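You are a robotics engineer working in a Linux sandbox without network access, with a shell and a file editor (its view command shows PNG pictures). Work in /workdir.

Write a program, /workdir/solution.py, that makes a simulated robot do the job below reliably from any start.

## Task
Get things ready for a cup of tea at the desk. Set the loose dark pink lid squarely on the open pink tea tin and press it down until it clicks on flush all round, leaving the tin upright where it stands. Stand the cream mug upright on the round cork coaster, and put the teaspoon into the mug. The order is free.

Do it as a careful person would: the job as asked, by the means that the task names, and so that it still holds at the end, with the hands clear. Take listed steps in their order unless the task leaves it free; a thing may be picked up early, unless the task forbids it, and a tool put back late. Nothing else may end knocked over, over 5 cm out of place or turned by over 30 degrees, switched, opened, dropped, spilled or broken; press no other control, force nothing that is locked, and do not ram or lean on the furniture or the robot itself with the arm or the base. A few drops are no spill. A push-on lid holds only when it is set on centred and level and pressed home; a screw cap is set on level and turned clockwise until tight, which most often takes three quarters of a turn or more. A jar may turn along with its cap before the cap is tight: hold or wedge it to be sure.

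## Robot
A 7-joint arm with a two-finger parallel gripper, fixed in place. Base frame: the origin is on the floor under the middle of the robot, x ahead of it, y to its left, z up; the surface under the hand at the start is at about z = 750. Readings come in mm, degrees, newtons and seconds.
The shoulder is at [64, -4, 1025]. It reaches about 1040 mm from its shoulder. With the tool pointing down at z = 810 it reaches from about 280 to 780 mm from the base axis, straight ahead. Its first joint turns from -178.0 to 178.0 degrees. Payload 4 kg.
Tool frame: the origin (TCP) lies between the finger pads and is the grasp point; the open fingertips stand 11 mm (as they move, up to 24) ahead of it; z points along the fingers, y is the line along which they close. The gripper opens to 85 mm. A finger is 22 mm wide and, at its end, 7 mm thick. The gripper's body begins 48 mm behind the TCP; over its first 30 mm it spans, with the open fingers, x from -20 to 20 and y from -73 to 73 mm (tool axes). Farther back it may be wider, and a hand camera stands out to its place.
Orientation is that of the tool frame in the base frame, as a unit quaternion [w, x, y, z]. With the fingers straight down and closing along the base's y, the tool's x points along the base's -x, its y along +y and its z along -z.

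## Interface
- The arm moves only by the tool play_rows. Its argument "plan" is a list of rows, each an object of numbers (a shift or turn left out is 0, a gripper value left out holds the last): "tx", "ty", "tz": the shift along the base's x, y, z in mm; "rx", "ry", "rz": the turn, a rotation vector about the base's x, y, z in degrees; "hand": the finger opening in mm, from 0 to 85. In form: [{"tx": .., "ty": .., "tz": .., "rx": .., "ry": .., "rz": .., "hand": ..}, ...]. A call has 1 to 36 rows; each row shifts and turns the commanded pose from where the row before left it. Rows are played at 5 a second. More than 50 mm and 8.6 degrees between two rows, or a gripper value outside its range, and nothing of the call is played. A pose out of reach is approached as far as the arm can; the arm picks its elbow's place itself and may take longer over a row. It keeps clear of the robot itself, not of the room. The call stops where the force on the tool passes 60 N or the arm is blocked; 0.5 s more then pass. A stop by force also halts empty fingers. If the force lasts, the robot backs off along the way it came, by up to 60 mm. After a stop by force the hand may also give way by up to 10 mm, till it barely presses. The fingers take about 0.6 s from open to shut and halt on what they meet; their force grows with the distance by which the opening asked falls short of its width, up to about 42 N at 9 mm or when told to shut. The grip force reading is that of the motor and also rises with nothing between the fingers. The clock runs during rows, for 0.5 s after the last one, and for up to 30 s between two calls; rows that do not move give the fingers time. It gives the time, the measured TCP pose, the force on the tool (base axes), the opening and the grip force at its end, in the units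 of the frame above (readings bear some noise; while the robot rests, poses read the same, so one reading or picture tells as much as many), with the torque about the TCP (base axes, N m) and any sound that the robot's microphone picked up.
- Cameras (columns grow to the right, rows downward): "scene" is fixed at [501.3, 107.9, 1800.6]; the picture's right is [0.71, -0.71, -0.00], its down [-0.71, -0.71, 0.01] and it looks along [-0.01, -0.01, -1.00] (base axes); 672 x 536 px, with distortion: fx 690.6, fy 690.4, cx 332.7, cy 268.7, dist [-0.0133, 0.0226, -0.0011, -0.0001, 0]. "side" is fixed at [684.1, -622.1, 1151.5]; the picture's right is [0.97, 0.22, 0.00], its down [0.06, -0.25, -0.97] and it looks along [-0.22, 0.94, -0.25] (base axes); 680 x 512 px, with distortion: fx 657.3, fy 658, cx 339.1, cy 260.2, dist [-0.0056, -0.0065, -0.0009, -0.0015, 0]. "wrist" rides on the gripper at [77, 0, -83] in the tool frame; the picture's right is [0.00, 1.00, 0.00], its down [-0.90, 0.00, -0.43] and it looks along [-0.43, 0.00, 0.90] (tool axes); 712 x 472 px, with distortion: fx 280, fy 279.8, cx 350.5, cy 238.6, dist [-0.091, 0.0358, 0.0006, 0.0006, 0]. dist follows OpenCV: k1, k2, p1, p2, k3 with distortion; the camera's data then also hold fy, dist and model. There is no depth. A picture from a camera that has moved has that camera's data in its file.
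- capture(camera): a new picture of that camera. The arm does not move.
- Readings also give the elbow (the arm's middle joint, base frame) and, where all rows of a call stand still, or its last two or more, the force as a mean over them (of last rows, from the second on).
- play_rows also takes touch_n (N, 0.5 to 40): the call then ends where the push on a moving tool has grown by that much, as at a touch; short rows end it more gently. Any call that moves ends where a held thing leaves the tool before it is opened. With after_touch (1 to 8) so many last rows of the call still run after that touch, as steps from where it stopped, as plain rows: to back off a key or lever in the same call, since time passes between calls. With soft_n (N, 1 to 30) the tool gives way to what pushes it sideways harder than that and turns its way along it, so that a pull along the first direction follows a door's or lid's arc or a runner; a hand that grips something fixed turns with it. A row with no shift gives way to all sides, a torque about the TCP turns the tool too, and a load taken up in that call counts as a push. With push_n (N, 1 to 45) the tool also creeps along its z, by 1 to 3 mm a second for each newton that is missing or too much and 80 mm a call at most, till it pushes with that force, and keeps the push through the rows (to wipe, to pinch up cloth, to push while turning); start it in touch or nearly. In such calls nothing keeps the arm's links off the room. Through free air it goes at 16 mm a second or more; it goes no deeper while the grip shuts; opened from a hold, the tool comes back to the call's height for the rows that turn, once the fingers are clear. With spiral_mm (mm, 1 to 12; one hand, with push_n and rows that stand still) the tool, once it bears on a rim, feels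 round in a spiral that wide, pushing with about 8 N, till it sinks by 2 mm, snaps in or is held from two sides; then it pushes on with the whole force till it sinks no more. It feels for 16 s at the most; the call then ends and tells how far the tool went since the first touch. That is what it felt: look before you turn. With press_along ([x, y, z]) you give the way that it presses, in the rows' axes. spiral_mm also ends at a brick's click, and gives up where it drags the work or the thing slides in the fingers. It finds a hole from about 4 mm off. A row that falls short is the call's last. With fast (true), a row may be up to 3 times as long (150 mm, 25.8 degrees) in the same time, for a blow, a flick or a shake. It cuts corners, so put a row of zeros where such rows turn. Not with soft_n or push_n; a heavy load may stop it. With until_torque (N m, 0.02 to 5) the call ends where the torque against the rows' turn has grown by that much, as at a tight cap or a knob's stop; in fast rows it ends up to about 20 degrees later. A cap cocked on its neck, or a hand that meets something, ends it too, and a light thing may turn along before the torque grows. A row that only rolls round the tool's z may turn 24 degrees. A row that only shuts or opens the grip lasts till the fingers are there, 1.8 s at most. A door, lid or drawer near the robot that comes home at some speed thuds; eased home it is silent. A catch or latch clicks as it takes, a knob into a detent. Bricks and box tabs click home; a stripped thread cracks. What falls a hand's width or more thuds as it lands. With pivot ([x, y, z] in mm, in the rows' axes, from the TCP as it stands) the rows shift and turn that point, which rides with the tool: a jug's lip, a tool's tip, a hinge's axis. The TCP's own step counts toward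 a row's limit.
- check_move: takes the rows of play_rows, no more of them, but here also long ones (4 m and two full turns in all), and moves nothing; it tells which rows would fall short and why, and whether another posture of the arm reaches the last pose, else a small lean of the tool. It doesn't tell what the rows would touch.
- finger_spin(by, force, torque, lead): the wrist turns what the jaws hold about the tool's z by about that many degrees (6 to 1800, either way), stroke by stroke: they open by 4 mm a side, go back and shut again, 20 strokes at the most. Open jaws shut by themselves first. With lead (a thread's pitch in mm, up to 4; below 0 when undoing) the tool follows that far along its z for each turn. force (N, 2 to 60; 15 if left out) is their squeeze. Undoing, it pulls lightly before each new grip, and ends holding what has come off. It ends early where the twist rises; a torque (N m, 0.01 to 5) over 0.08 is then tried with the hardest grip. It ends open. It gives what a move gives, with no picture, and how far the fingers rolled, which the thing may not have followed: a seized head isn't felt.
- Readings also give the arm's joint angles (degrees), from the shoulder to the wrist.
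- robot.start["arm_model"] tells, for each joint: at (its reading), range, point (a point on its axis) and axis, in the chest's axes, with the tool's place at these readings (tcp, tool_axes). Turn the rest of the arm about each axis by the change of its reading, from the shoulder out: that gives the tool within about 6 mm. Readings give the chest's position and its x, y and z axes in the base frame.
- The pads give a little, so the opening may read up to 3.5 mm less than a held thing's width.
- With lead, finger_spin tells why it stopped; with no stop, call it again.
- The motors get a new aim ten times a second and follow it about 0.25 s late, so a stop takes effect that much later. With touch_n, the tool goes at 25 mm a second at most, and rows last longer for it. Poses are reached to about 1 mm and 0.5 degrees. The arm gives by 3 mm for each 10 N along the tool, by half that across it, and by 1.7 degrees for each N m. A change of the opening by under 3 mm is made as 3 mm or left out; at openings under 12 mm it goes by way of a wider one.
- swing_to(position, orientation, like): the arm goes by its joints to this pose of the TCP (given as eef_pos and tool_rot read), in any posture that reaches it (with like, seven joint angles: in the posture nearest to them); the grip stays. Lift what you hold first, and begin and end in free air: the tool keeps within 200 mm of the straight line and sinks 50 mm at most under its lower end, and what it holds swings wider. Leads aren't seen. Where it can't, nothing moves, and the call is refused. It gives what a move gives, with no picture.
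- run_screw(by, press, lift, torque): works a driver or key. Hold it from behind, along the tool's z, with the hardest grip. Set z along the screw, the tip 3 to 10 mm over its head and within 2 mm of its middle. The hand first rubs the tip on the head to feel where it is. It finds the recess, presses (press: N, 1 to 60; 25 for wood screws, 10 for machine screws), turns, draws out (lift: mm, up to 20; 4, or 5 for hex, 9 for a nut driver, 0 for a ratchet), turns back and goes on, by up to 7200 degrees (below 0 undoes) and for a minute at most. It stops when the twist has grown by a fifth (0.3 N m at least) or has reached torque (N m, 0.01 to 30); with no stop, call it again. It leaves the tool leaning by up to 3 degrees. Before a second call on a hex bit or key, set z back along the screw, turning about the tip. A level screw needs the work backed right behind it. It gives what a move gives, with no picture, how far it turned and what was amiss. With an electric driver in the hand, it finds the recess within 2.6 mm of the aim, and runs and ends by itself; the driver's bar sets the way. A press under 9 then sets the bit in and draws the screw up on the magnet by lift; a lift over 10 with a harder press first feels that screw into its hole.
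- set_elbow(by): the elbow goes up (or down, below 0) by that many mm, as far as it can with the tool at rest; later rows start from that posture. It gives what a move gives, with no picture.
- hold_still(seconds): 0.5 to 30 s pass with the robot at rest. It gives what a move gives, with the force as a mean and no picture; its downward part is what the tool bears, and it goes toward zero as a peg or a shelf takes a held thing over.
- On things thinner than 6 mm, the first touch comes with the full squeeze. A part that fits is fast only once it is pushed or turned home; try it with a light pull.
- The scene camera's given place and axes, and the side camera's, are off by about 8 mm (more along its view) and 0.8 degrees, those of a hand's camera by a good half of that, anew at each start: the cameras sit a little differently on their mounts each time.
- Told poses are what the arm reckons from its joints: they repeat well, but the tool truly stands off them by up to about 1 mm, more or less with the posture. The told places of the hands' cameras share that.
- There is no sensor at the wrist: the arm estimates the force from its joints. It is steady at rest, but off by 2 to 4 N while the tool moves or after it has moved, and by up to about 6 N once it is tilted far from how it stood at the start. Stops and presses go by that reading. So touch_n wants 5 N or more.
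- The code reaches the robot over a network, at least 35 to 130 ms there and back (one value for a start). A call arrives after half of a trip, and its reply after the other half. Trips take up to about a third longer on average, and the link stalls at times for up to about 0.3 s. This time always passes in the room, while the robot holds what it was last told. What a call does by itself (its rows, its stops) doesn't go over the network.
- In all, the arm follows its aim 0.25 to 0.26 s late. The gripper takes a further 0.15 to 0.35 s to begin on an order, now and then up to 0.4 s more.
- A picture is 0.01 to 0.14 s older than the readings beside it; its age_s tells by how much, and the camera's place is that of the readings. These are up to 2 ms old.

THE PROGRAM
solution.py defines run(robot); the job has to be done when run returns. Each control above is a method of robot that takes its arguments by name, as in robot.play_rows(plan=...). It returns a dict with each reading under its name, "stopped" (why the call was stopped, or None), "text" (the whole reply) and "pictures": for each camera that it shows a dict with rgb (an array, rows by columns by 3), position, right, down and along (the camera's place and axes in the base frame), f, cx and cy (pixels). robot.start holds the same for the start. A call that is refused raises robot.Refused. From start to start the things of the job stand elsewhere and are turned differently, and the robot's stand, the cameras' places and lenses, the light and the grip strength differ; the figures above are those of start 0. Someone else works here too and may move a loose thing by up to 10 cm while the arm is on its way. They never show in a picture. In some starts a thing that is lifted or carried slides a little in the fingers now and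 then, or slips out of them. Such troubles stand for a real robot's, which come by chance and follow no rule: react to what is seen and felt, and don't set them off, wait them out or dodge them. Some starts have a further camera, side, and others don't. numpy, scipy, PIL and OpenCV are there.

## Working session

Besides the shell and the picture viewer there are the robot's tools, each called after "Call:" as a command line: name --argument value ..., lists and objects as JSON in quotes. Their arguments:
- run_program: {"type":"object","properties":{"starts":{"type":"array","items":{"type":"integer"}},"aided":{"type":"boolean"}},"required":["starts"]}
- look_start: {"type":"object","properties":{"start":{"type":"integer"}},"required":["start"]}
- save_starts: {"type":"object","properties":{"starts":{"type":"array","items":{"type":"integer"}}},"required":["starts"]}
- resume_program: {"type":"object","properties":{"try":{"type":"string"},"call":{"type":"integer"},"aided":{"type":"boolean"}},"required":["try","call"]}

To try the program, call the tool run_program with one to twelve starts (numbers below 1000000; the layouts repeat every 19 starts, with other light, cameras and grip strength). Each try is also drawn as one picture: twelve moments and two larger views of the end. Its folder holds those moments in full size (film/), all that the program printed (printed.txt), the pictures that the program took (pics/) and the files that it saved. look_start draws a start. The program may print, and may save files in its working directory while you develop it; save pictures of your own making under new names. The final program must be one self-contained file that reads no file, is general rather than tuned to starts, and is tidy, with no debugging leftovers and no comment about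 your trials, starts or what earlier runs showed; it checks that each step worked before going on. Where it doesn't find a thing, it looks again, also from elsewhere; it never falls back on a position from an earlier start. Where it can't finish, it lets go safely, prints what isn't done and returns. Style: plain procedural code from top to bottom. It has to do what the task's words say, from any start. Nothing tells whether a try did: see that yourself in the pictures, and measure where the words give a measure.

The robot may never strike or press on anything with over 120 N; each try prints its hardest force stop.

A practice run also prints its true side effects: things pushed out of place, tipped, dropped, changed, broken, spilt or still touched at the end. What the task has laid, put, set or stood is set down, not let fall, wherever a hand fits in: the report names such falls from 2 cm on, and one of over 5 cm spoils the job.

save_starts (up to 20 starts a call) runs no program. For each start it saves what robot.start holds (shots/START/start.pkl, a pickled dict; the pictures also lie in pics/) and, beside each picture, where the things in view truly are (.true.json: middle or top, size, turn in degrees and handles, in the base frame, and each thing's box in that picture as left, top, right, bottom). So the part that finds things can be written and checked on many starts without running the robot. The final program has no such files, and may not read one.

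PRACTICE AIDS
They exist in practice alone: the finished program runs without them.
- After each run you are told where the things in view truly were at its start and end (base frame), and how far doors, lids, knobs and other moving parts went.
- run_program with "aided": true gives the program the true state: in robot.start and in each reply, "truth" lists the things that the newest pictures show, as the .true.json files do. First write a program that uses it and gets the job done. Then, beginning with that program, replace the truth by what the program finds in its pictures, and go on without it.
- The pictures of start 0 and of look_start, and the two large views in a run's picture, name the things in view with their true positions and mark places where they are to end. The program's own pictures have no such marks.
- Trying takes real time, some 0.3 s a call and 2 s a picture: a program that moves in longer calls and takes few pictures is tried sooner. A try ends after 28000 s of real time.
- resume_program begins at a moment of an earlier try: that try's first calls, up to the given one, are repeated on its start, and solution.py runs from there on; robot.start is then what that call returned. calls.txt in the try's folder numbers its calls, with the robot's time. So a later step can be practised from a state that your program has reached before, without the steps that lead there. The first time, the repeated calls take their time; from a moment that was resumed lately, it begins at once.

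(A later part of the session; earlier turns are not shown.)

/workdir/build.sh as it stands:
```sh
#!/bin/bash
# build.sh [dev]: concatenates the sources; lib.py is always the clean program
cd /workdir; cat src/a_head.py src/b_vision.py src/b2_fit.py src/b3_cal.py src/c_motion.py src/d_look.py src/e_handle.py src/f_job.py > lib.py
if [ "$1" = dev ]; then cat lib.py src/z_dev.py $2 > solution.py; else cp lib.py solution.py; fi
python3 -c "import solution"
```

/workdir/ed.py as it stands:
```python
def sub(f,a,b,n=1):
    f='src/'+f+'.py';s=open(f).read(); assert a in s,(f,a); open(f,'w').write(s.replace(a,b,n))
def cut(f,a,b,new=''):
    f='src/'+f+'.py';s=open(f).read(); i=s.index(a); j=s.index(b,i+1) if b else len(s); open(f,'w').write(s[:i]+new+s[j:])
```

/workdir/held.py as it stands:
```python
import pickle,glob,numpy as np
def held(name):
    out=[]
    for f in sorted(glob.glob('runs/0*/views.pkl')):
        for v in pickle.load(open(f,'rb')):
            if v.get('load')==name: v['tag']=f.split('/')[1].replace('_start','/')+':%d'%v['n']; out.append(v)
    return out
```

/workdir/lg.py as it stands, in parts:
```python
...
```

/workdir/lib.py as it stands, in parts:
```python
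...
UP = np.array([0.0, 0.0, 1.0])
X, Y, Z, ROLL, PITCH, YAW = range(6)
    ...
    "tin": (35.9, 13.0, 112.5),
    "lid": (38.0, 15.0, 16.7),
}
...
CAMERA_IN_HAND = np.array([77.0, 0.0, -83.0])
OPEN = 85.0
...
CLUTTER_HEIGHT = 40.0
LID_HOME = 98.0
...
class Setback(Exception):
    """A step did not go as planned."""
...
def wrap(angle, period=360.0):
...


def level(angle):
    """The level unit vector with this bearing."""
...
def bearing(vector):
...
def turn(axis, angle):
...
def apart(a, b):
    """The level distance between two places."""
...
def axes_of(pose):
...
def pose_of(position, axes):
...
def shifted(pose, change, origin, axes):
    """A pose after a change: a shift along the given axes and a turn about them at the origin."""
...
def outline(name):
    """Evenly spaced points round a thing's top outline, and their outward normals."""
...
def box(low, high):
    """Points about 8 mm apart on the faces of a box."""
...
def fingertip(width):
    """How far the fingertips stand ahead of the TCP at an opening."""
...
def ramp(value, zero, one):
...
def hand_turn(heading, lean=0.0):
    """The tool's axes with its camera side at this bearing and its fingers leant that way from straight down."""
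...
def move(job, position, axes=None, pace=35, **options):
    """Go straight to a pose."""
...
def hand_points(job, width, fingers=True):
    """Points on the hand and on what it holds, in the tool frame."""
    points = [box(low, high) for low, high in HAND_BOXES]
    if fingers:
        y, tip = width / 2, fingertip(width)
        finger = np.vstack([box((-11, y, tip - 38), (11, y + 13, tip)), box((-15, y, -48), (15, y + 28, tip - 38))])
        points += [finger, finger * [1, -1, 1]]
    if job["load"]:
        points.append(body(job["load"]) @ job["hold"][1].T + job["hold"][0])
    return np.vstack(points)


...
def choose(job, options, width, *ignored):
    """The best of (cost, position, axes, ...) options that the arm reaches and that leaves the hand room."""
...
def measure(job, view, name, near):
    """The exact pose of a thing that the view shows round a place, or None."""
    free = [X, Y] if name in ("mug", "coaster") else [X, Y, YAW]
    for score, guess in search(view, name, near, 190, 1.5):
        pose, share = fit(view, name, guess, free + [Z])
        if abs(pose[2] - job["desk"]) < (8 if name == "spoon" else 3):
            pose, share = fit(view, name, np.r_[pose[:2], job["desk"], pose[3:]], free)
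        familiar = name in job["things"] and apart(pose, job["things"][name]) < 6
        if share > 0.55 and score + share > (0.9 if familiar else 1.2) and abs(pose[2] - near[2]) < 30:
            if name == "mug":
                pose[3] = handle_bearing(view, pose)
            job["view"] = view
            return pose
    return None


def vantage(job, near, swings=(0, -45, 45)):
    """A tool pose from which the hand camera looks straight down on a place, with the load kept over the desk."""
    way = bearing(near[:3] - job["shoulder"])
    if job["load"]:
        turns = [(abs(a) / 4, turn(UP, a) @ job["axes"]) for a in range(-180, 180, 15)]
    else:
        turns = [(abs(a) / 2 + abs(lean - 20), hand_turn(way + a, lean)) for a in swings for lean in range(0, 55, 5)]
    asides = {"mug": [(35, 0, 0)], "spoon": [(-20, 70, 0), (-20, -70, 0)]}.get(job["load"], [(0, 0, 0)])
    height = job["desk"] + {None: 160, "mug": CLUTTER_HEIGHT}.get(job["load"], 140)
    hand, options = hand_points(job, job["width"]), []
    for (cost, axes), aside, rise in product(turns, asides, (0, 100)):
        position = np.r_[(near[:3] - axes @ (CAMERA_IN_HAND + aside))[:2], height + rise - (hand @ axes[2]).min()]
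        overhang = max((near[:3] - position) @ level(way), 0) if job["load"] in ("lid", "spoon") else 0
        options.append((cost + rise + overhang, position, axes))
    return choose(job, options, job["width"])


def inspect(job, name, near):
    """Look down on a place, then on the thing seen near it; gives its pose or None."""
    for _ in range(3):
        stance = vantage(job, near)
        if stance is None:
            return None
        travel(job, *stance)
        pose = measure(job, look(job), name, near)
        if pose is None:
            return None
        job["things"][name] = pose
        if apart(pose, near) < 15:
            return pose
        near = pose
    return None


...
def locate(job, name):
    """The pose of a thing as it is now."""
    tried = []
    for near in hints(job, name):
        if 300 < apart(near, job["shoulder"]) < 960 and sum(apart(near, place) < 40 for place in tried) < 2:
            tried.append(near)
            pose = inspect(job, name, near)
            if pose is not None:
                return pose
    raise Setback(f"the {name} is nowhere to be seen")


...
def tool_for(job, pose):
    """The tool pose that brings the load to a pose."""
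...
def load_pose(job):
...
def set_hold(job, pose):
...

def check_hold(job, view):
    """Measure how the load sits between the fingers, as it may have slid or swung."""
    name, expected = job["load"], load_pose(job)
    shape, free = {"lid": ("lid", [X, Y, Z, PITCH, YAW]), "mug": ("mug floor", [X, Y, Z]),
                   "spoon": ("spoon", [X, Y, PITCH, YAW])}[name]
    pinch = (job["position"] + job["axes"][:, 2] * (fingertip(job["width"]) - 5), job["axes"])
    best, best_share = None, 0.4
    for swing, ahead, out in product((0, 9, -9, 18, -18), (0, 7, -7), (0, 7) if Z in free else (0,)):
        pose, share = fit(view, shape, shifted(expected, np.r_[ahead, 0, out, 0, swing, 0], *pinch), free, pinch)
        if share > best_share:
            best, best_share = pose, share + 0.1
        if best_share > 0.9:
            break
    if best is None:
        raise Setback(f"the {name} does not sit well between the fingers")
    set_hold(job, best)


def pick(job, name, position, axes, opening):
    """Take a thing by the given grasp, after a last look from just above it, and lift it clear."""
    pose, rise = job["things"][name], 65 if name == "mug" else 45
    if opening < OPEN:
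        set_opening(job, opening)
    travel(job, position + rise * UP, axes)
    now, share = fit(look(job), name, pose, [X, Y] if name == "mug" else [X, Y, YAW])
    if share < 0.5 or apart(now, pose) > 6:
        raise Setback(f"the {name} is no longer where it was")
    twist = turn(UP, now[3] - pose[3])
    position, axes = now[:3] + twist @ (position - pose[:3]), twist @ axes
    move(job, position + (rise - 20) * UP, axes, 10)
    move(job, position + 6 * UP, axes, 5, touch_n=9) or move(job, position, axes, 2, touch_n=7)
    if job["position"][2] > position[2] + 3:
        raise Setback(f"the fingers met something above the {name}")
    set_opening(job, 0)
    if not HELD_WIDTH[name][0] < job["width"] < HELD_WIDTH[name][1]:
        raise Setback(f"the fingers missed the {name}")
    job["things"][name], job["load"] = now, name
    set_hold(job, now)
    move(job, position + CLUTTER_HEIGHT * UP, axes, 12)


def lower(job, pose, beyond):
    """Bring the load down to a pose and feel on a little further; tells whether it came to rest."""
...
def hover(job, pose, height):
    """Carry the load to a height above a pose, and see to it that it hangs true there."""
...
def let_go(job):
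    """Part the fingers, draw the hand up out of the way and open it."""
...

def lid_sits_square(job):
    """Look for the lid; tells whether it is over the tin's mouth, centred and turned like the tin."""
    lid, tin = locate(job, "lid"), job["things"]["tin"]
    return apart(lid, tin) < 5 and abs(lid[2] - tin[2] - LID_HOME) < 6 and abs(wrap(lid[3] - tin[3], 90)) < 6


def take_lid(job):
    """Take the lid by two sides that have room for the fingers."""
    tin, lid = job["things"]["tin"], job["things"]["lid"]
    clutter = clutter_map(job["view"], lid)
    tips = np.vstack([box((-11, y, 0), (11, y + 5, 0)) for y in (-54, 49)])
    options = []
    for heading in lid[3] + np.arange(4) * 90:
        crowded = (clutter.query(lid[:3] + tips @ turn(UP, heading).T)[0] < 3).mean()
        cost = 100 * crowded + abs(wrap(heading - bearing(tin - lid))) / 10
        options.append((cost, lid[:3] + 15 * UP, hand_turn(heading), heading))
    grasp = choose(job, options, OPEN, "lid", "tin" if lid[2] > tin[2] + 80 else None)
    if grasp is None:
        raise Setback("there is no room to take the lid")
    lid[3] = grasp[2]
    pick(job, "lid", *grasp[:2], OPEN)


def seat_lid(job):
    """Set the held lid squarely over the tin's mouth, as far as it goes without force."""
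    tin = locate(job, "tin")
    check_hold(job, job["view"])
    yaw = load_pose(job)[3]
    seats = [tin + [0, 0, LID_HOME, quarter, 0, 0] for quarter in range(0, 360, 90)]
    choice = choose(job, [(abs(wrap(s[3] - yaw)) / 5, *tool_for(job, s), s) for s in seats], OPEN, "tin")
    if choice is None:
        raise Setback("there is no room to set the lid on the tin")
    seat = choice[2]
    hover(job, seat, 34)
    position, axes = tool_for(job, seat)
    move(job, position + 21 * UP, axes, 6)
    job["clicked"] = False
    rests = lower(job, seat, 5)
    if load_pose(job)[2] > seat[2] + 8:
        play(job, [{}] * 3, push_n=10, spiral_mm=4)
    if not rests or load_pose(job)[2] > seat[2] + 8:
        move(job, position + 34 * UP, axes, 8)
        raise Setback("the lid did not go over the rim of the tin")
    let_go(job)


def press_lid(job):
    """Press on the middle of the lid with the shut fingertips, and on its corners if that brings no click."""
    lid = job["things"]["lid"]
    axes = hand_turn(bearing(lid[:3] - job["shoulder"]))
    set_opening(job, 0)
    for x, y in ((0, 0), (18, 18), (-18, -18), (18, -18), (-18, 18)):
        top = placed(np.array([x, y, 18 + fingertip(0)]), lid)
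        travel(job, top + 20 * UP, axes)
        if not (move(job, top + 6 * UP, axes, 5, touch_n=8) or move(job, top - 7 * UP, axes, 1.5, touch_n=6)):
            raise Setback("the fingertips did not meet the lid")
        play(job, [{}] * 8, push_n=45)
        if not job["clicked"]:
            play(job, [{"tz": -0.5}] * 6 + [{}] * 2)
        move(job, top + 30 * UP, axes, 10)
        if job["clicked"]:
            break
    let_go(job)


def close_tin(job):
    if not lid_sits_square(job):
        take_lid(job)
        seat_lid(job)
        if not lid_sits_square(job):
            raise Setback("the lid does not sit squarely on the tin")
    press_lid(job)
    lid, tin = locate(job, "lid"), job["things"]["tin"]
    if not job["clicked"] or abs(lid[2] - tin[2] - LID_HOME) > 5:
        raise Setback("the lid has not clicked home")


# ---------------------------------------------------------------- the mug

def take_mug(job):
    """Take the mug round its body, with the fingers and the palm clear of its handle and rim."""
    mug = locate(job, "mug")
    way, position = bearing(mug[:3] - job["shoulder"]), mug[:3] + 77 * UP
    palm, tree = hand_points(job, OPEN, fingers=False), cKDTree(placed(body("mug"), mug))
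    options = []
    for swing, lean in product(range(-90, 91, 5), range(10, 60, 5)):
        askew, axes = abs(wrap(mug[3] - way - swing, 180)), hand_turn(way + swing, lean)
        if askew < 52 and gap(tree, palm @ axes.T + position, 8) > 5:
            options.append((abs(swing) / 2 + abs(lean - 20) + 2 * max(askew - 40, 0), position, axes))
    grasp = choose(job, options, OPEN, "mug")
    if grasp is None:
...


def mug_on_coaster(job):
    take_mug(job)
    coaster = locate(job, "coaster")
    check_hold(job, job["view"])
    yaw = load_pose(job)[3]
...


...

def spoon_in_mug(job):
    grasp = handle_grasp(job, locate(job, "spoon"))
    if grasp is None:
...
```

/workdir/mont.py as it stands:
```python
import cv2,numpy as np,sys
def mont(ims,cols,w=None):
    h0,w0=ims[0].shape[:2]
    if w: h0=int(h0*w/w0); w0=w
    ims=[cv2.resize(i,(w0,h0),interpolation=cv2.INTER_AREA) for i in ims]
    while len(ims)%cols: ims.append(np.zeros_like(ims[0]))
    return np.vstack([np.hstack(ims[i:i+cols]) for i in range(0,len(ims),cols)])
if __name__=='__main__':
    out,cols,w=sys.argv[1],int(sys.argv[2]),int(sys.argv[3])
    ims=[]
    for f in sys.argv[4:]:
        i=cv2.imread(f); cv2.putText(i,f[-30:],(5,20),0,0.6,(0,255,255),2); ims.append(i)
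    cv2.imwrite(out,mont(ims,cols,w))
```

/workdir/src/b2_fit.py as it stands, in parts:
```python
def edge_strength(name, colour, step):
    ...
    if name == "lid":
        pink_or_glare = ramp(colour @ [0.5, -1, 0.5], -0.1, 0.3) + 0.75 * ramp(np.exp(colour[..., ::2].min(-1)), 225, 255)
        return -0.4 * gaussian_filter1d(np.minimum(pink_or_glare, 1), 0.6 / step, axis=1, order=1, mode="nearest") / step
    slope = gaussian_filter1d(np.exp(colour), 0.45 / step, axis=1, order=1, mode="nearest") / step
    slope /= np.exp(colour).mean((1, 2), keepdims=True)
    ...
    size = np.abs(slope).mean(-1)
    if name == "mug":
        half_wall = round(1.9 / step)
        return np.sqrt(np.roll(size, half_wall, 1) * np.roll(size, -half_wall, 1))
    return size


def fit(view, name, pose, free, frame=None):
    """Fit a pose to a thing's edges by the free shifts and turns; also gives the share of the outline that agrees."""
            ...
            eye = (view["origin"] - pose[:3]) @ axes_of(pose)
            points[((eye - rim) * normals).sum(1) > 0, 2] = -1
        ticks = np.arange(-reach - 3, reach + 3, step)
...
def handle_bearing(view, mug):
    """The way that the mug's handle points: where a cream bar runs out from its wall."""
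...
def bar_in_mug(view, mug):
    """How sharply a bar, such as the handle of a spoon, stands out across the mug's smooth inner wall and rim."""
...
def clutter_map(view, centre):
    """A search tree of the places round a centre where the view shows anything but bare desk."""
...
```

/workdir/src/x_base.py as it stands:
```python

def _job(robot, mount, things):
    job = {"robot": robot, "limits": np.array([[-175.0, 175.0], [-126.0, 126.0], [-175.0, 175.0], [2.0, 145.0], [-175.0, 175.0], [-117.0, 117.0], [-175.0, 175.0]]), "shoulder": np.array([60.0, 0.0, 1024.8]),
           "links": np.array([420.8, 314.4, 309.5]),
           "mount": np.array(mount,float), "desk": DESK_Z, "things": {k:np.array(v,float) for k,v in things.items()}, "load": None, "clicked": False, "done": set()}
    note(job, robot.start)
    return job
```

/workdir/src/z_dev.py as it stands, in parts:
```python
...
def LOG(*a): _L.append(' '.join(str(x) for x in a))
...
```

```bash
cd /workdir && sed -i 's/^for half,rad,top,bot in .*/for half,rad,top,bot in [(38,15,16.7,-3),(38,15,16.7,-4),(38,14,16.7,-4),(37.7,14,16.7,-4),(37.7,14,17.3,-3),(37.7,14.5,17.3,-3),(38,14.5,17.3,-2.5),(37.5,14,17.3,-3)]:/' t43.py; python3 t43.py
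```

```text
(38, 15, 16.7, -3) [-0.85 -0.44  0.91 -0.66  0.92] [0.61 0.93 0.03 0.45 0.03]
(38, 15, 16.7, -4) [-1.34 -0.16  0.91 -0.25  0.91] [0.63 0.93 0.03 0.46 0.03]
(38, 14, 16.7, -4) [-1.45  0.01  0.93 -0.39  0.93] [0.64 0.95 0.03 0.46 0.03]
(37.7, 14, 16.7, -4) [-0.89 -0.59  0.93 -0.29  0.94] [0.63 0.95 0.03 0.47 0.03]
(37.7, 14, 17.3, -3) [-0.71 -0.08  0.93 -0.44  0.94] [0.62 0.94 0.03 0.45 0.03]
(37.7, 14.5, 17.3, -3) [-0.64 -0.18  0.93 -0.37  0.93] [0.61 0.92 0.03 0.48 0.03]
(38, 14.5, 17.3, -2.5) [-0.96  0.28  0.93 -0.67  0.93] [0.61 0.93 0.03 0.45 0.03]
(37.5, 14, 17.3, -3) [-0.34 -0.48  0.94 -0.38  0.94] [0.61 0.93 0.03 0.46 0.03]
```

```bash
cd /workdir && python3 - <<'E'
from ed import *
sub('b2_fit','> 0, 2] = -1','> 0, 2] = -3')
sub('a_head','"lid": (38.0, 15.0, 16.7)','"lid": (37.5, 14.0, 17.5)')
E
./build.sh dev; cat > t44.py <<'E'
import os,sys; os.environ['OMP_NUM_THREADS']='1'
from held import *; import lib; from lib import *
cap=float(sys.argv[1]); sg=float(sys.argv[2])
def es(name,colour,step):
    p=np.clip(colour@[.5,-1,.5]+0.3*ramp(np.exp(colour[..., ::2].min(-1)), 225, 255),-1,cap)
    return -gaussian_filter1d(p,sg/step,axis=1,order=1,mode='nearest')/step
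lib.edge_strength=es
out=[]
for v in held('lid'):
    if v['tag'].startswith(('007/3:6','010/7:5','010/7:8')): continue
    p,a,w=v['hand']; nominal=pose_of(p+a[:,2]*15,a@np.diag([1,-1,-1]))
    pinch=(p+a[:,2]*7,a); res=[]
    for swing,o in product((0,6,-6,12,-12),(0,6,12)):
        pose,share=fit(v,'lid',shifted(nominal,np.r_[0,0,o,0,swing,0],*pinch),[X,Y,Z,YAW],pinch)
        res.append((swing,((pose[:3]-p)@a)[2],share))
    res=np.array(res); z=res[:3][res[:3,2].argmax()]; wrong=(res[:,0]!=0)|(abs(res[:,1]-z[1])>2.5)
    out.append('%.0f:%.0f/%.0f'%(z[1],z[2]*100,res[wrong,2].max()*100))
print(cap,sg,*out)
E
(python3 t44.py .3 .6; python3 t44.py .45 .6) & (python3 t44.py .45 .45; python3 t44.py 1 .6); wait
```

```text
0.45 0.45 17:89/81 17:95/84 17:98/84 15:96/78 16:82/78 16:89/82 16:89/79 16:77/71 14:88/91 14:96/83 15:81/68 13:76/79 15:88/84 17:79/81 15:90/88 16:88/79 18:77/75 16:85/82 14:93/80 15:94/80 14:92/83 21:80/81 20:93/87 15:94/79 15:93/80 16:96/82 16:95/83 16:88/81 16:96/81 22:92/76 22:98/81 22:98/81 16:96/81 16:89/81 21:81/76 21:85/89
0.3 0.6 17:89/80 16:96/85 17:93/81 15:96/75 16:80/77 15:89/82 15:93/79 15:76/72 14:90/91 14:95/83 14:88/71 13:76/77 15:88/82 17:80/71 15:96/92 16:88/79 18:79/70 16:84/88 14:93/78 15:95/80 14:94/83 20:92/79 20:95/87 15:94/79 15:94/79 16:96/82 16:95/81 16:88/79 16:96/79 22:88/75 22:98/82 22:97/82 16:96/81 16:89/80 21:79/75 21:82/83
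1.0 0.6 17:90/84 17:93/83 17:98/81 15:96/76 16:81/77 16:89/82 16:89/80 16:77/71 14:89/91 14:96/80 14:85/70 13:76/78 15:87/81 17:78/70 15:96/93 16:88/79 18:77/71 16:83/87 14:93/81 15:95/80 14:94/84 20:86/77 20:93/89 15:94/78 15:92/79 16:95/82 16:95/83 16:88/80 16:96/80 22:88/75 22:98/81 22:98/83 16:96/81 16:89/81 21:81/76 21:85/83
0.45 0.6 17:90/84 17:93/83 17:98/81 15:96/76 16:81/77 16:89/82 16:89/80 16:77/71 14:89/91 14:96/80 14:85/70 13:76/78 15:87/81 17:78/70 15:96/93 16:88/79 18:77/71 16:83/87 14:93/81 15:95/80 14:94/84 20:86/77 20:93/89 15:94/78 15:92/79 16:96/82 16:95/83 16:88/80 16:96/80 22:88/75 22:98/81 22:98/83 16:96/81 16:89/81 21:81/76 21:85/83
```

```bash
cd /workdir && python3 - <<'E'
from ed import *
cut('b2_fit','        pink_or_glare =','    slope = gaussian','''        glare = ramp(np.exp(colour[..., ::2].min(-1)), 225, 255)
        pink = np.minimum(colour @ [0.5, -1, 0.5] + 0.3 * glare, 0.3)
        return -gaussian_filter1d(pink, 0.6 / step, axis=1, order=1, mode="nearest") / step
''')
cut('e_handle','def check_hold','def pick','''def check_hold(job, view):
    """Measure how the load sits between the fingers, as it may have slid down or swung."""
    name, expected = job["load"], load_pose(job)
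    shape, free = {"lid": ("lid", [X, Y, Z, YAW]), "mug": ("mug floor", [X, Y, Z]),
                   "spoon": ("spoon", [X, Y, PITCH, YAW])}[name]
    pinch = (job["position"] + job["axes"][:, 2] * (fingertip(job["width"]) - 5), job["axes"])
    best, best_score = None, 0.4
    for swing, sag in product((0, 6, -6, 12, -12, 18, -18), (0, 6, 12, 18)):
        guess = shifted(expected, np.r_[-sag * job["axes"][2], 0, swing, 0], *pinch)
        pose, share = fit(view, shape, guess, free, pinch)
        score = share - 0.08 * bool(swing) - 0.003 * sag
        if score > best_score:
            best, best_score = pose, score
        if best_score > 0.8:
            break
    if best is None:
        raise Setback(f"the {name} does not sit well between the fingers")
    set_hold(job, best)


''')
sub('e_handle','''    move(job, position + 6 * UP, axes, 5, touch_n=9) or move(job, position, axes, 2, touch_n=7)
    if job["position"][2] > position[2] + 3:
''','''    if move(job, position + 6 * UP, axes, 5, touch_n=9) or move(job, position, axes, 2, touch_n=7):
        move(job, job["position"] + 3 * UP)
    if job["position"][2] > position[2] + (20 if name == "spoon" else 6):
''')
sub('d_look','''        if abs(pose[2] - job["desk"]) < (8 if name == "spoon" else 3):''','''        if pose[2] < job["desk"] + (15 if name == "spoon" else 3):''')
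cut('d_look','def vantage','def inspect','''def vantage(job, name, near):
    """A tool pose from which the hand camera looks straight down on a thing, or past the load at it."""
    way, hand = bearing(near[:3] - job["shoulder"]), hand_points(job, job["width"])
    top, options = near[:3] + outline(name)[0][0, 2] * UP, []
    if job["load"]:
        height = job["desk"] + (CLUTTER_HEIGHT if job["load"] == "mug" else 140)
        for swing, side, rise in product(range(-180, 180, 15), (-0.75, 0.75), (0, 100)):
            axes = turn(UP, swing) @ job["axes"]
            sight, eye = axes @ [-0.15, side, 1], axes @ CAMERA_IN_HAND
            position = top - eye + sight * (height + rise - (hand @ axes[2]).min() + eye[2] - top[2]) / sight[2]
            overhang = max((top - position) @ level(way), 0)
            options.append((abs(swing) / 4 + rise + overhang + apart(position, job["position"]) / 4, position, axes))
    else:
        for swing, lean, rise in product((0, -45, 45), range(0, 55, 5), (0, 100)):
            axes = hand_turn(way + swing, lean)
            position = np.r_[(top - axes @ CAMERA_IN_HAND)[:2], job["desk"] + 160 + rise - (hand @ axes[2]).min()]
            options.append((abs(swing) / 2 + abs(lean - 20) + rise, position, axes))
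    return choose(job, options, job["width"])


''')
sub('d_look','vantage(job, near)','vantage(job, name, near)')
sub('d_look','''    raise Setback(f"the {name} is nowhere to be seen")
''','''    job["things"].pop(name, None)
    raise Setback(f"the {name} is nowhere to be seen")


def known(job, name):
    """The pose of a thing as it was last seen; looks for it if it has been lost."""
    return job["things"][name] if name in job["things"] else locate(job, name)
''')
sub('d_look','''        if job["load"]:
            yield from (last[:3] + 90 * level(way) for way in (35, 155, 275))
            return
''','''        if job["load"]:
            return
''')
cut('f_job','def lid_sits_square','def press_lid','''def take_lid(job):
    """Take the lid by two sides that have room for the fingers."""
    tin, lid = known(job, "tin"), locate(job, "lid")
    clutter = clutter_map(job["view"], lid)
    tips = np.vstack([box((-11, y, 0), (11, y + 5, 0)) for y in (-54, 49)])
    options = []
    for heading, lean in product(lid[3] + np.arange(4) * 90, (0, 15, -15, 30, 40)):
        axes = hand_turn(heading, lean)
        crowded = (clutter.query(lid[:3] + tips @ turn(UP, heading).T)[0] < 3).mean()
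        cost = 100 * crowded + abs(wrap(heading - bearing(tin - lid))) / 10 + 1.5 * abs(lean)
        options.append((cost, lid[:3] + (4 + 8 * abs(axes[2, 0])) * UP - axes[:, 2] * fingertip(OPEN), axes, heading))
    grasp = choose(job, options, OPEN, "lid", "tin" if lid[2] > tin[2] + 80 else None)
    if grasp is None:
        raise Setback("there is no room to take the lid")
    lid[3] = grasp[2]
    pick(job, "lid", *grasp[:2], OPEN)


def seat_lid(job):
    """Hook one corner of the held lid over the tin's rim, level it and let it down; tells whether it went on."""
    tin = locate(job, "tin")
    check_hold(job, job["view"])
    yaw = load_pose(job)[3]
    seats = [tin + [0, 0, LID_HOME, quarter, 0, 0] for quarter in range(0, 360, 90)]
    choice = choose(job, [(abs(wrap(s[3] - yaw)) / 5, *tool_for(job, s), s) for s in seats], OPEN, "tin")
    if choice is None:
        raise Setback("there is no room to set the lid on the tin")
    seat = choice[2]
    hover(job, seat, 36)
    for ahead, height, tilt, pace in ((6, 28, 10, 10), (6, 17.5, 10, 4), (-4, 17.5, 10, 3), (-4, 9, 0, 1.5)):
        pose = shifted(seat, np.array([ahead, 0, height, 0, tilt, 0]), seat[:3], turn(UP, seat[3] + 45))
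        if move(job, *tool_for(job, pose), pace, touch_n=7):
            break
    else:
        if lower(job, seat, 5) and load_pose(job)[2] < seat[2] + 8:
            return True
    move(job, job["position"] + 25 * UP, pace=8)
    return False


''')
cut('f_job','def close_tin','# ---------------------------------------------------------------- the mug','''def check_lid(job):
    """See that the lid is down over the tin's mouth, centred and turned like the tin."""
    lid, tin = locate(job, "lid"), job["things"]["tin"]
    if apart(lid, tin) > 6 or abs(lid[2] - tin[2] - LID_HOME) > 6 or abs(wrap(lid[3] - tin[3], 90)) > 6:
        job["clicked"] = False
        raise Setback("the lid does not sit squarely on the tin")


def close_tin(job):
    if not job["clicked"]:
        take_lid(job)
        if not (seat_lid(job) or seat_lid(job)):
            raise Setback("the lid did not go over the rim of the tin")
        let_go(job)
    check_lid(job)
    press_lid(job)
    check_lid(job)
    if not job["clicked"]:
        raise Setback("the lid has not clicked home")


''')
sub('f_job','''def mug_on_coaster(job):
    take_mug(job)''','''def mug_on_coaster(job):
    known(job, "coaster")
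    take_mug(job)''')
sub('f_job','''def spoon_in_mug(job):
    grasp =''','''def look_into_mug(job):
    """Tells whether the spoon shows in the mug; a mug that has left the coaster is to be stood on it again."""
    mug = locate(job, "mug")
    if mug_on_coaster in job["done"] and apart(mug, job["things"]["coaster"]) > 12:
        job["done"].remove(mug_on_coaster)
        raise Setback("the mug has been moved")
    return bar_in_mug(job["view"], mug) > 0.09


def spoon_in_mug(job):
    if "spoon" in job["things"] and look_into_mug(job):
        return
    known(job, "mug")
    grasp =''')
sub('f_job','''    mug = locate(job, "mug")
    check_hold(job, job["view"])
    if mug_on_coaster in job["done"] and apart(mug, job["things"]["coaster"]) > 12:
        job["done"].remove(mug_on_coaster)
        raise Setback("the mug has been moved")
    options = []
''','''    look_into_mug(job)
    check_hold(job, job["view"])
    mug, options = job["things"]["mug"], []
''')
sub('f_job','''    mug = locate(job, "mug")
    if bar_in_mug(job["view"], mug) < 0.09:
''','''    if not look_into_mug(job):
''')
E
./build.sh dev
```

```text
(no output)
```

Call:
run_program --starts '[6,7,9]'

```text
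start 6: the program ran to its end; ended at 221 s after 141 calls; force stops 0; side effects: none; picture: runs/013_start6/film.png
truly, at the start (base frame, mm): tea tin middle [490.0, 272.0, 806.0], turned -163.0 degrees; mug middle [902.0, -70.0, 797.0], turned 25.0 degrees; coaster middle [583.0, 380.0, 753.0], turned -123.0 degrees; teaspoon middle [304.0, 453.0, 757.0], turned 32.0 degrees; lid middle [452.0, 453.0, 759.0], turned -45.0 degrees
truly, at the end (base frame, mm): tea tin middle [490.0, 272.0, 806.0], turned -163.0 degrees; mug middle [578.0, 396.0, 803.0], turned 106.0 degrees; coaster middle [583.0, 380.0, 753.0], turned -123.0 degrees; teaspoon middle [596.0, 366.0, 824.0], turned 139.0 degrees; lid middle [490.0, 272.0, 857.0], turned -72.0 degrees; memory stick middle [642.0, 482.0, 754.0], turned 25.0 degrees; mouse battery cover middle [736.0, 449.0, 777.0], turned -37.0 degrees; eraser middle [635.0, 557.0, 755.0], turned -37.0 degrees; mouse middle [749.0, 467.0, 759.0], turned -37.0 degrees; left mouse button middle [753.0, 496.0, 775.0], slid to -0.0 (shut 0.0, open 1.0); scroll wheel middle [766.0, 489.0, 773.0], turned to 0.0 degrees (shut 0.0, open 360.0); right mouse button middle [776.0, 479.0, 775.0], slid to -0.0 (shut 0.0, open 1.0); pen middle [799.0, 375.0, 755.0], turned 35.0 degrees; wide desk drawer key middle [551.0, 178.0, 685.0], turned to -0.0 degrees (shut 0.0, open 90.0); notebook cover middle [920.0, 311.0, 767.0], turned to -0.0 degrees (shut 0.0, open 170.0); leather notebook middle [918.0, 312.0, 758.0], turned -49.0 degrees
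truly, parts that move: wide desk drawer key turns from 0 (shut) to 90 (open) degrees: -0 at the start, -0 to -0 on the way, -0 at the end; small desk drawer slides from 0 (shut) to 340 (open) mm: 0 at the start, 0 to 0 on the way, 0 at the end; small desk drawer key turns from 0 (shut) to 90 (open) degrees: -0 at the start, -0 to -0 on the way, -0 at the end; notebook cover turns from 0 (shut) to 170 (open) degrees: -0 at the start, -0 to -0 on the way, -0 at the end; right mouse button slides from 0 (shut) to 1 (open) mm: -0 at the start, -0 to -0 on the way, -0 at the end; scroll wheel turns from 0 (shut) to 360 (open) degrees: 0 at the start, 0 to 0 on the way, 0 at the end; left mouse button slides from 0 (shut) to 1 (open) mm: -0 at the start, -0 to -0 on the way, -0 at the end; wide desk drawer slides from 0 (shut) to 340 (open) mm: 0 at the start, 0 to 0 on the way, 0 at the end
All is ready for tea.

start 7: the program ran to its end; ended at 234 s after 146 calls; force stops 0; side effects: none; picture: runs/013_start7/film.png
truly, at the start (base frame, mm): tea tin middle [514.0, 335.0, 806.0], turned -138.0 degrees; mug middle [839.0, 22.0, 797.0], turned 171.0 degrees; coaster middle [666.0, 222.0, 753.0], turned -146.0 degrees; teaspoon middle [378.0, 516.0, 757.0], turned -120.0 degrees
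truly, at the end (base frame, mm): tea tin middle [515.0, 334.0, 806.0], turned -138.0 degrees; mug middle [656.0, 209.0, 803.0], turned -131.0 degrees; coaster middle [666.0, 222.0, 753.0], turned -146.0 degrees; teaspoon middle [667.0, 238.0, 824.0], turned -90.0 degrees; lid middle [515.0, 334.0, 857.0], turned -138.0 degrees; pen middle [764.0, 340.0, 755.0], turned 35.0 degrees; mouse battery cover middle [700.0, 414.0, 777.0], turned -37.0 degrees; wide desk drawer key middle [516.0, 142.0, 685.0], turned to -0.0 degrees (shut 0.0, open 90.0); memory stick middle [607.0, 447.0, 754.0], turned 25.0 degrees; mouse middle [714.0, 432.0, 759.0], turned -37.0 degrees; right mouse button middle [740.0, 443.0, 775.0], slid to -0.0 (shut 0.0, open 1.0); scroll wheel middle [731.0, 454.0, 773.0], turned to 0.0 degrees (shut 0.0, open 360.0); left mouse button middle [718.0, 460.0, 775.0], slid to -0.0 (shut 0.0, open 1.0); notebook cover middle [884.0, 276.0, 767.0], turned to -0.0 degrees (shut 0.0, open 170.0); leather notebook middle [883.0, 277.0, 758.0], turned -49.0 degrees; eraser middle [600.0, 522.0, 755.0], turned -37.0 degrees
truly, parts that move: small desk drawer key turns from 0 (shut) to 90 (open) degrees: -0 at the start, -0 to -0 on the way, -0 at the end; wide desk drawer key turns from 0 (shut) to 90 (open) degrees: -0 at the start, -0 to -0 on the way, -0 at the end; small desk drawer slides from 0 (shut) to 340 (open) mm: 0 at the start, 0 to 0 on the way, 0 at the end; notebook cover turns from 0 (shut) to 170 (open) degrees: -0 at the start, -0 to -0 on the way, -0 at the end; right mouse button slides from 0 (shut) to 1 (open) mm: -0 at the start, -0 to -0 on the way, -0 at the end; scroll wheel turns from 0 (shut) to 360 (open) degrees: 0 at the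 start, 0 to 0 on the way, 0 at the end; left mouse button slides from 0 (shut) to 1 (open) mm: -0 at the start, -0 to -0 on the way, -0 at the end; wide desk drawer slides from 0 (shut) to 340 (open) mm: 0 at the start, 0 to 0 on the way, 0 at the end
All is ready for tea.

start 9: the program ran to its end; ended at 204 s after 126 calls; force stops 0; side effects: none; picture: runs/013_start9/film.png
truly, at the start (base frame, mm): tea tin middle [417.0, 276.0, 806.0], turned 106.0 degrees; mug middle [822.0, -127.0, 797.0], turned 170.0 degrees; coaster middle [641.0, 225.0, 753.0], turned -88.0 degrees; teaspoon middle [444.0, 594.0, 757.0], turned -29.0 degrees; wide desk drawer key middle [480.0, 178.0, 685.0], turned to -0.0 degrees (shut 0.0, open 90.0)
truly, at the end (base frame, mm): tea tin middle [417.0, 272.0, 806.0], turned 105.0 degrees; mug middle [627.0, 206.0, 803.0], turned -137.0 degrees; coaster middle [641.0, 225.0, 753.0], turned -88.0 degrees; teaspoon middle [639.0, 234.0, 823.0], turned -89.0 degrees; lid middle [417.0, 272.0, 857.0], turned -74.0 degrees; pen middle [728.0, 375.0, 755.0], turned 35.0 degrees; wide desk drawer key middle [480.0, 178.0, 685.0], turned to -0.0 degrees (shut 0.0, open 90.0); mouse battery cover middle [665.0, 449.0, 777.0], turned -37.0 degrees; notebook cover middle [849.0, 311.0, 767.0], turned to -0.0 degrees (shut 0.0, open 170.0); leather notebook middle [848.0, 312.0, 758.0], turned -49.0 degrees; mouse middle [679.0, 467.0, 759.0], turned -37.0 degrees; memory stick middle [572.0, 482.0, 754.0], turned 25.0 degrees; right mouse button middle [705.0, 479.0, 775.0], slid to -0.0 (shut 0.0, open 1.0); scroll wheel middle [696.0, 489.0, 773.0], turned to 0.0 degrees (shut 0.0, open 360.0); left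 mouse button middle [683.0, 496.0, 775.0], slid to -0.0 (shut 0.0, open 1.0); small desk drawer middle [796.0, 75.0, 638.0], slid to 0.0 (shut 0.0, open 340.0)
truly, parts that move: wide desk drawer key turns from 0 (shut) to 90 (open) degrees: -0 at the start, -0 to -0 on the way, -0 at the end; small desk drawer key turns from 0 (shut) to 90 (open) degrees: -0 at the start, -0 to -0 on the way, -0 at the end; small desk drawer slides from 0 (shut) to 340 (open) mm: 0 at the start, 0 to 0 on the way, 0 at the end; notebook cover turns from 0 (shut) to 170 (open) degrees: -0 at the start, -0 to -0 on the way, -0 at the end; right mouse button slides from 0 (shut) to 1 (open) mm: -0 at the start, -0 to -0 on the way, -0 at the end; scroll wheel turns from 0 (shut) to 360 (open) degrees: 0 at the start, 0 to 0 on the way, 0 at the end; left mouse button slides from 0 (shut) to 1 (open) mm: -0 at the start, -0 to -0 on the way, -0 at the end; wide desk drawer slides from 0 (shut) to 340 (open) mm: 0 at the start, 0 to 0 on the way, 0 at the end
All is ready for tea.
```

```bash
cd /workdir && python3 lg.py runs/013_start9 26 104 | grep -v handle_b | cut -c1-110 | sed -E 's/ d \[[^]]*\]//; s/ J \[.*//'; for s in 6 7; do python3 lg.py runs/013_start$s | grep -E "fit (tin|coaster)|set_hold (lid|mug)" | sed -E 's/ d \[[^]]*\]//; s/ 0. 0.\]/]/' | tr '\n' ';'; echo; done
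```

```text
26 fit coaster [639.7 224.6 750. 0. 0. 0.] 1.00 x2
29 fit tin [417.2 275.2 750. 16.3 0. 0.] 0.90 x2
35 fit lid [381.2 452.4 750. -44.7 0. 0.] 0.93 x3
40 set_hold lid [0.8 -0.7 15.8] [-0.5 -0. -0.]
43 fit tin [415.9 275. 749.4 15.8 0. 0.] 0.87 x2
43 fit lid [413.9 385.5 889.1 -29.4 -0.6 -0.4] 0.94
43 set_hold lid [0.2 0.7 17.] [-0.5 -0. 0.2]
46 fit lid [416. 277.7 881.8 -74.5 -0.1 0.5] 0.84 x2
46 set_hold lid [-1.7 0.4 18.3] [-0.5 -0. -0.]
#53 play 9 {'touch_n': 6} [418.1 273.2 865.4] F [-0.1 -0.3 1.2] w 81.6
57 fit lid [416.6 271.7 847.6 15.2 0. 0.] 0.93
#62 play 9 {'touch_n': 6} [417.3 272.2 891.4] F [1.1 -1.3 1.1] w 0.0
#63 play 8 {'push_n': 45} [417.4 272.1 889.6] F [-7.4 -7.5 45.5] w 0.0
69 fit lid [417. 272.1 846.3 15.2 0. 0.] 0.96
72 fit mug [839.6 -130.9 750. 0. 0. 0.] 0.94 x2
75 fit mug [839.7 -131. 750. 170. 0. 0.] 0.99
80 set_hold mug [-26.1 0.6 73.2] [19.6 -0.2 179.9]
83 fit coaster [641.8 222.7 750. 0. 0. 0.] 0.99 x2
83 fit mug floor [713.5 57.1 787.3 -129.5 12.4 0.1] 0.80 x28
83 set_hold mug [-23.7 0.2 78.2] [7.6 -0.2 179.9]
86 fit mug floor [642.2 222. 787.4 -129.3 -5.6 0.5] 0.76 x28
86 set_hold mug [-24.1 0.5 78.4] [7.6 -0.2 179.9]
#89 play 14 {'touch_n': 6} [650.4 233.3 842.5] F [0.9 -1.4 -0.3] w 77.3
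93 fit mug [640.1 217.3 755.5 0. 0. 0.] 0.98
96 fit coaster [638.9 224.1 750. 0. 0. 0.] 0.44
103 fit spoon [443.5 593.5 750. -29.1 0. 0.] 0.81 x3
32 fit coaster [582.8 380.1 750. 0.] 1.00 x4;38 fit tin [490.4 272.4 750.2 17.] 0.88 x4;52 set_hold lid [-0.3 0.7 15.5] [-0.1 -0.3 0.];55 fit tin [489.6 271.9 749.9 17.] 0.92 x2;55 set_hold lid [-0.2 0.6 15.4] [-0.1 -0.3 0.7];58 set_hold lid [-0.1 0. 15.4] [-0.1 -0.3 -0.2];92 set_hold mug [-39. 0.3 66.6] [30. -0.2 31.3];95 fit coaster [584.1 378.4 751.1 0.] 0.83 x2;95 set_hold mug [-39.7 0.4 66.4] [30. -0.2 31.3];98 set_hold mug [-39.8 0.1 65.9] [30. -0.2 31.3];108 fit coaster [581.9 379.9 750. 0.] 0.64;
28 fit coaster [666.5 221.9 750. 0.] 1.00 x2;31 fit tin [514.7 334.2 750. 42.2] 0.96 x2;42 set_hold lid [-0.2 0.1 15.8] [-0.1 -0.2 -0.1];45 fit tin [513.9 332.8 750. 42.3] 1.00 x2;45 set_hold lid [-3.3 0.5 20.5] [-0.1 -0.2 -1.9];48 set_hold lid [-3. 0.1 19.9] [-0.1 -0.2 -1.4];82 set_hold mug [-33.6 0.2 70.6] [25.2 -0.1 168.6];85 fit coaster [667.9 220. 750.5 0.] 0.97 x2;85 set_hold mug [-34.9 0.6 70.9] [25.2 -0.1 168.6];88 set_hold mug [-35.2 0.7 71.3] [25.2 -0.1 168.6];98 fit coaster [665.7 221.6 750. 0.] 0.49;
```

```bash
cd /workdir && python3 sv.py runs/013_start9 v/a.png 2 712 84 87; python3 sv.py runs/013_start7 v/b.png 2 712 46 49; python3 -c "
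from PIL import Image
a,b=Image.open('v/a.png'),Image.open('v/b.png');c=Image.new('RGB',(a.width,a.height*2));c.paste(a,(0,0));c.paste(b,(0,a.height));c.save('v/a.png')"; python3 lg.py runs/013_start7 42 56 | cut -c1-130
```

```text
42 set_hold lid [-0.2 0.1 15.8] [-0.1 -0.2 -0.1]
45 fit tin [513.9 332.8 750. 42.3 0. 0.] d [-0. -0.5 0. 0.1 0. 0.] 1.00 x2
45 fit lid [450.3 425.6 884.5 -0.2 -0.3 -0.3] d [-3.1 -0.5 -4.7 -1.8 -0. 0.] 0.96
45 set_hold lid [-3.3 0.5 20.5] [-0.1 -0.2 -1.9]
48 fit lid [514.8 333.3 884.3 42.8 0.1 -0.1] d [0.1 0.6 12.5 0.5 -0. 0.] 0.81 x28
48 set_hold lid [-3. 0.1 19.9] [-0.1 -0.2 -1.4]
#55 play 8 {'touch_n': 6} [516.1 335.8 868.7] F [0.7 -0.5 2.6] w 82.1 J [27 45 -18 74 14 62 -2] stopped in row 8: the force on the
```

View /workdir/v/a.png

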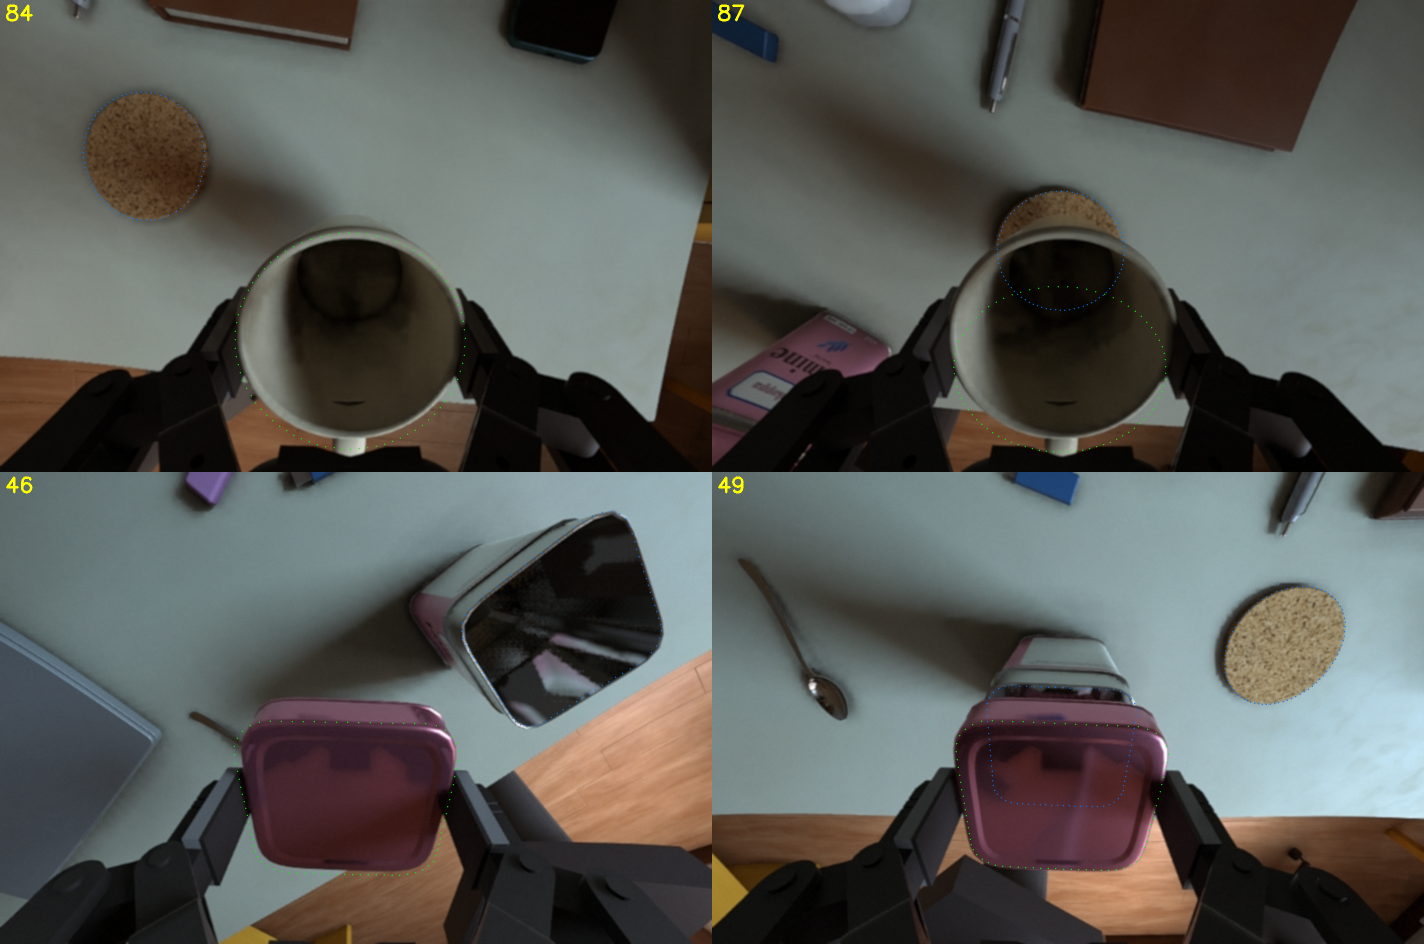

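```bash
cd /workdir && cat > t45.py <<'E'
import os,sys; os.environ['OMP_NUM_THREADS']='1'
from held import *; import lib; from lib import *
np.set_printoptions(precision=1,suppress=True,linewidth=200)
prev=None;k=0
for v in held('mug'):
    p,a,w=v['hand']; run=v['tag'].split(':')[0]
    if prev!=run: h=((v['held'][:3]-p)@a,a.T@axes_of(v['held'])); k=0
    prev=run; k+=1
    if k>2: continue
    nominal=pose_of(p+a@h[0],a@h[1]); pinch=(p,a); res=[]
    for sag in (0,6,12,18):
        res.append(fit(v,'mug',nominal-[0,0,sag,0,0,0],[X,Y,Z],pinch))
    pose,share=max(res,key=lambda r:r[1]); fl=[]
    for sw in (0,5,-5):
        q,s=fit(v,'mug floor',shifted(pose,np.r_[0,0,0,0,sw,0.],*pinch),[ROLL,PITCH],pinch); fl.append('%s%.0f'%(((q-pose)[:3]@a)[:2],s*100))
    print(v['tag'],w,(pose-nominal)[:3],[int(r[1]*100) for r in res],*fl)
E
python3 t45.py | tr -s ' '
```

```text
007/3:106 79.2 [ 0.3 -0.8 -0.3] [71, 65, 73, 40] [-1.9 -1.4]74 [ 6. -1.]39 [-1.9 -1.4]74
007/3:109 79.2 [ 0.6 -0.8 0.6] [66, 68, 71, 47] [-1.6 -1.1]69 [ 6.2 -1.4]44 [-1.6 -1.1]69
008/0:77 79.2 [1.9 0.4 1.1] [65, 67, 94, 42] [-1.6 -0. ]92 [7.3 0. ]28 [-1.6 -0. ]92
008/0:80 79.2 [ -0.6 -3.6 -28.2] [60, 62, 37, 62] [-3.6 -2.6]41 [10.1 4.7]29 [-5.8 1.5]46
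008/1:69 79.2 [2.3 0.9 0.3] [67, 62, 90, 44] [-1.6 -0.8]84 [ 4.9 -0.9]25 [-1.6 -0.8]84
008/1:72 79.2 [1.7 2. 2.3] [63, 63, 83, 47] [-0.7 -0.2]71 [-0.7 -0.2]69 [-0.7 -0.2]71
009/2:84 77.5 [ 2. -0.9 1.9] [81, 81, 42, 41] [-1.6 0.1]86 [6.7 0.1]22 [-1.6 0.1]86
009/2:87 77.5 [-0.5 -2.1 2.1] [77, 78, 42, 49] [-1.5 0.2]92 [ 7.3 -1.8]33 [-1.5 0.2]92
009/4:119 79.2 [ 0.1 -0.2 -0.1] [80, 80, 43, 43] [-0.3 -1.1]74 [ 6.6 -0.5]27 [-0.3 -1.1]74
009/4:122 79.2 [-0. 0.5 -0.5] [71, 72, 44, 45] [-0.5 -0.8]76 [ 7.4 -0.1]36 [-0.5 -0.8]76
009/5:81 78.4 [ 1.5 -0.6 2.1] [82, 80, 81, 41] [-1.1 -0.5]69 [ 7.1 -0.5]24 [-1.1 -0.5]68
009/5:84 78.4 [ 1.1 -1.6 2.5] [84, 83, 67, 61] [-1.5 -1.2]68 [4.5 1.3]29 [-1.5 -1.2]68
010/6:93 77.7 [ 0.8 -0.9 -0.7] [75, 74, 74, 62] [-1.5 0.4]99 [-1.5 0.3]99 [-1.5 0.4]99
010/6:96 77.7 [ 1.3 -0.5 -0.8] [72, 72, 71, 53] [-1.4 0.4]100 [-1.4 0.4]100 [-1.4 0.4]100
010/7:128 79.1 [-0.3 -0.6 0.3] [76, 76, 45, 47] [-0.1 -0.4]99 [-0.1 -0.4]99 [-0.1 -0.4]99
010/7:131 79.1 [-0. -0.9 0.4] [76, 76, 46, 44] [-0. -0.4]100 [-0. -0.4]100 [-0. -0.4]100
010/8:140 79.4 [-0.9 -0.4 4.7] [55, 45, 48, 44] [ 0.7 -1.5]50 [ 0.7 -1.5]50 [-5.8 -2.2]37
010/8:143 79.4 [-0.2 2.3 2. ] [53, 50, 47, 49] [0.4 1.3]79 [0.4 1.3]79 [0.4 1.3]79
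010/9:103 77.5 [ -0.2 -1.4 -10.7] [76, 69, 69, 79] [ 5.5 -1.6]61 [ 5.6 -1.6]61 [-5.7 -0.9]24
010/9:106 77.5 [ 0.3 -1.3 -10.5] [44, 87, 86, 87] [ 5.4 -1.5]57 [ 5.4 -1.5]57 [-6.9 -3.1]26
013/6:96 77.3 [ 1.1 1.4 -1.1] [74, 74, 74, 73] [-2.2 -0.4]100 [6.4 2.9]36 [-2.2 -0.4]100
013/6:99 77.3 [ 0.4 1.3 -0.5] [75, 73, 74, 61] [-2.2 -0.4]100 [ 3.6 -1.2]32 [-2.2 -0.4]100
013/7:86 79.1 [ 0.1 -0.7 0.7] [76, 76, 53, 46] [-0.1 -0. ]99 [-0.1 -0. ]99 [-0.1 -0. ]99
013/7:89 79.1 [ 0. -0.7 -0. ] [73, 75, 55, 54] [-0.4 0.2]100 [-0.3 0.2]100 [-0.3 0.2]100
013/9:84 77.3 [ 0.2 -1.4 -7. ] [80, 86, 85, 93] [ 4.3 -1.5]69 [ 4.3 -1.4]69 [-3.8 -2.4]21
013/9:87 77.3 [-0.3 -1.2 -5.5] [72, 74, 79, 51] [ 3.9 -0.6]68 [ 3.9 -0.6]68 [-7.4 2. ]34
```

```bash
cd /workdir && python3 - <<'E'
from ed import *
sub('e_handle','''        pose, share = fit(view, shape, guess, free, pinch)
        score = share - 0.08 * bool(swing) - 0.003 * sag
''','''        if name == "mug":
            guess[3:] = expected[3:]
        pose, share = fit(view, shape, guess, free, pinch)
        score = share - 0.03 * np.sqrt(abs(swing)) - 0.003 * sag
''')
sub('d_look','''        familiar = name in job["things"] and apart(pose, job["things"][name]) < 6
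        if share > 0.55 and score + share > (0.9 if familiar else 1.2) and abs(pose[2] - near[2]) < 30:
            if name == "mug":
                pose[3] = handle_bearing(view, pose)
            job["view"] = view
''','''        moved = apart(pose, job["things"][name]) if name in job["things"] else np.inf
        if share > 0.55 and score + share > (0.9 if moved < 6 else 1.2) and abs(pose[2] - near[2]) < 30:
            job["view"] = view
            if job["load"] and moved < 3:
                return job["things"][name]
            if name == "mug":
                pose[3] = handle_bearing(view, pose)
''')
sub('f_job','((6, 28, 10, 10), (6, 17.5, 10, 4), (-4, 17.5, 10, 3), (-4, 9, 0, 1.5))','((7.5, 28, 10, 10), (7.5, 17.5, 10, 4), (-5, 17.5, 10, 3), (-5, 9, 0, 1.5))')
E
cat > src/x_drop.py <<'E'
# fault injection: lets go of each thing once, after a random number of rows of its first carry
_play=play; _left={}; _DROP=globals().get('_DROP',('lid','mug','spoon'))
def play(job, rows, **o):
    n=job['load']
    if n in _DROP:
        if n not in _left:
            g=np.random.default_rng(int(job['robot'].start['pictures']['scene']['rgb'].sum())+len(n))
            _left[n]=int(g.integers(3,{'lid':21,'mug':32,'spoon':38}[n]))
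        k=_left[n]; _left[n]-=len(rows)
        if 0<=k<len(rows):
            rows=[dict(r) for r in rows[:k+3]][:33]; rows[max(k-1,0)]['hand']=85. if n!='spoon' else 30.
            r=job['robot'].play_rows(plan=rows); LOG('!!! DROP',n,r['eef_pos'])
            return _play(job,[{'hand':0.},{}])
    return _play(job,rows,**o)
E
./build.sh dev src/x_drop.py
```

```text
(no output)
```

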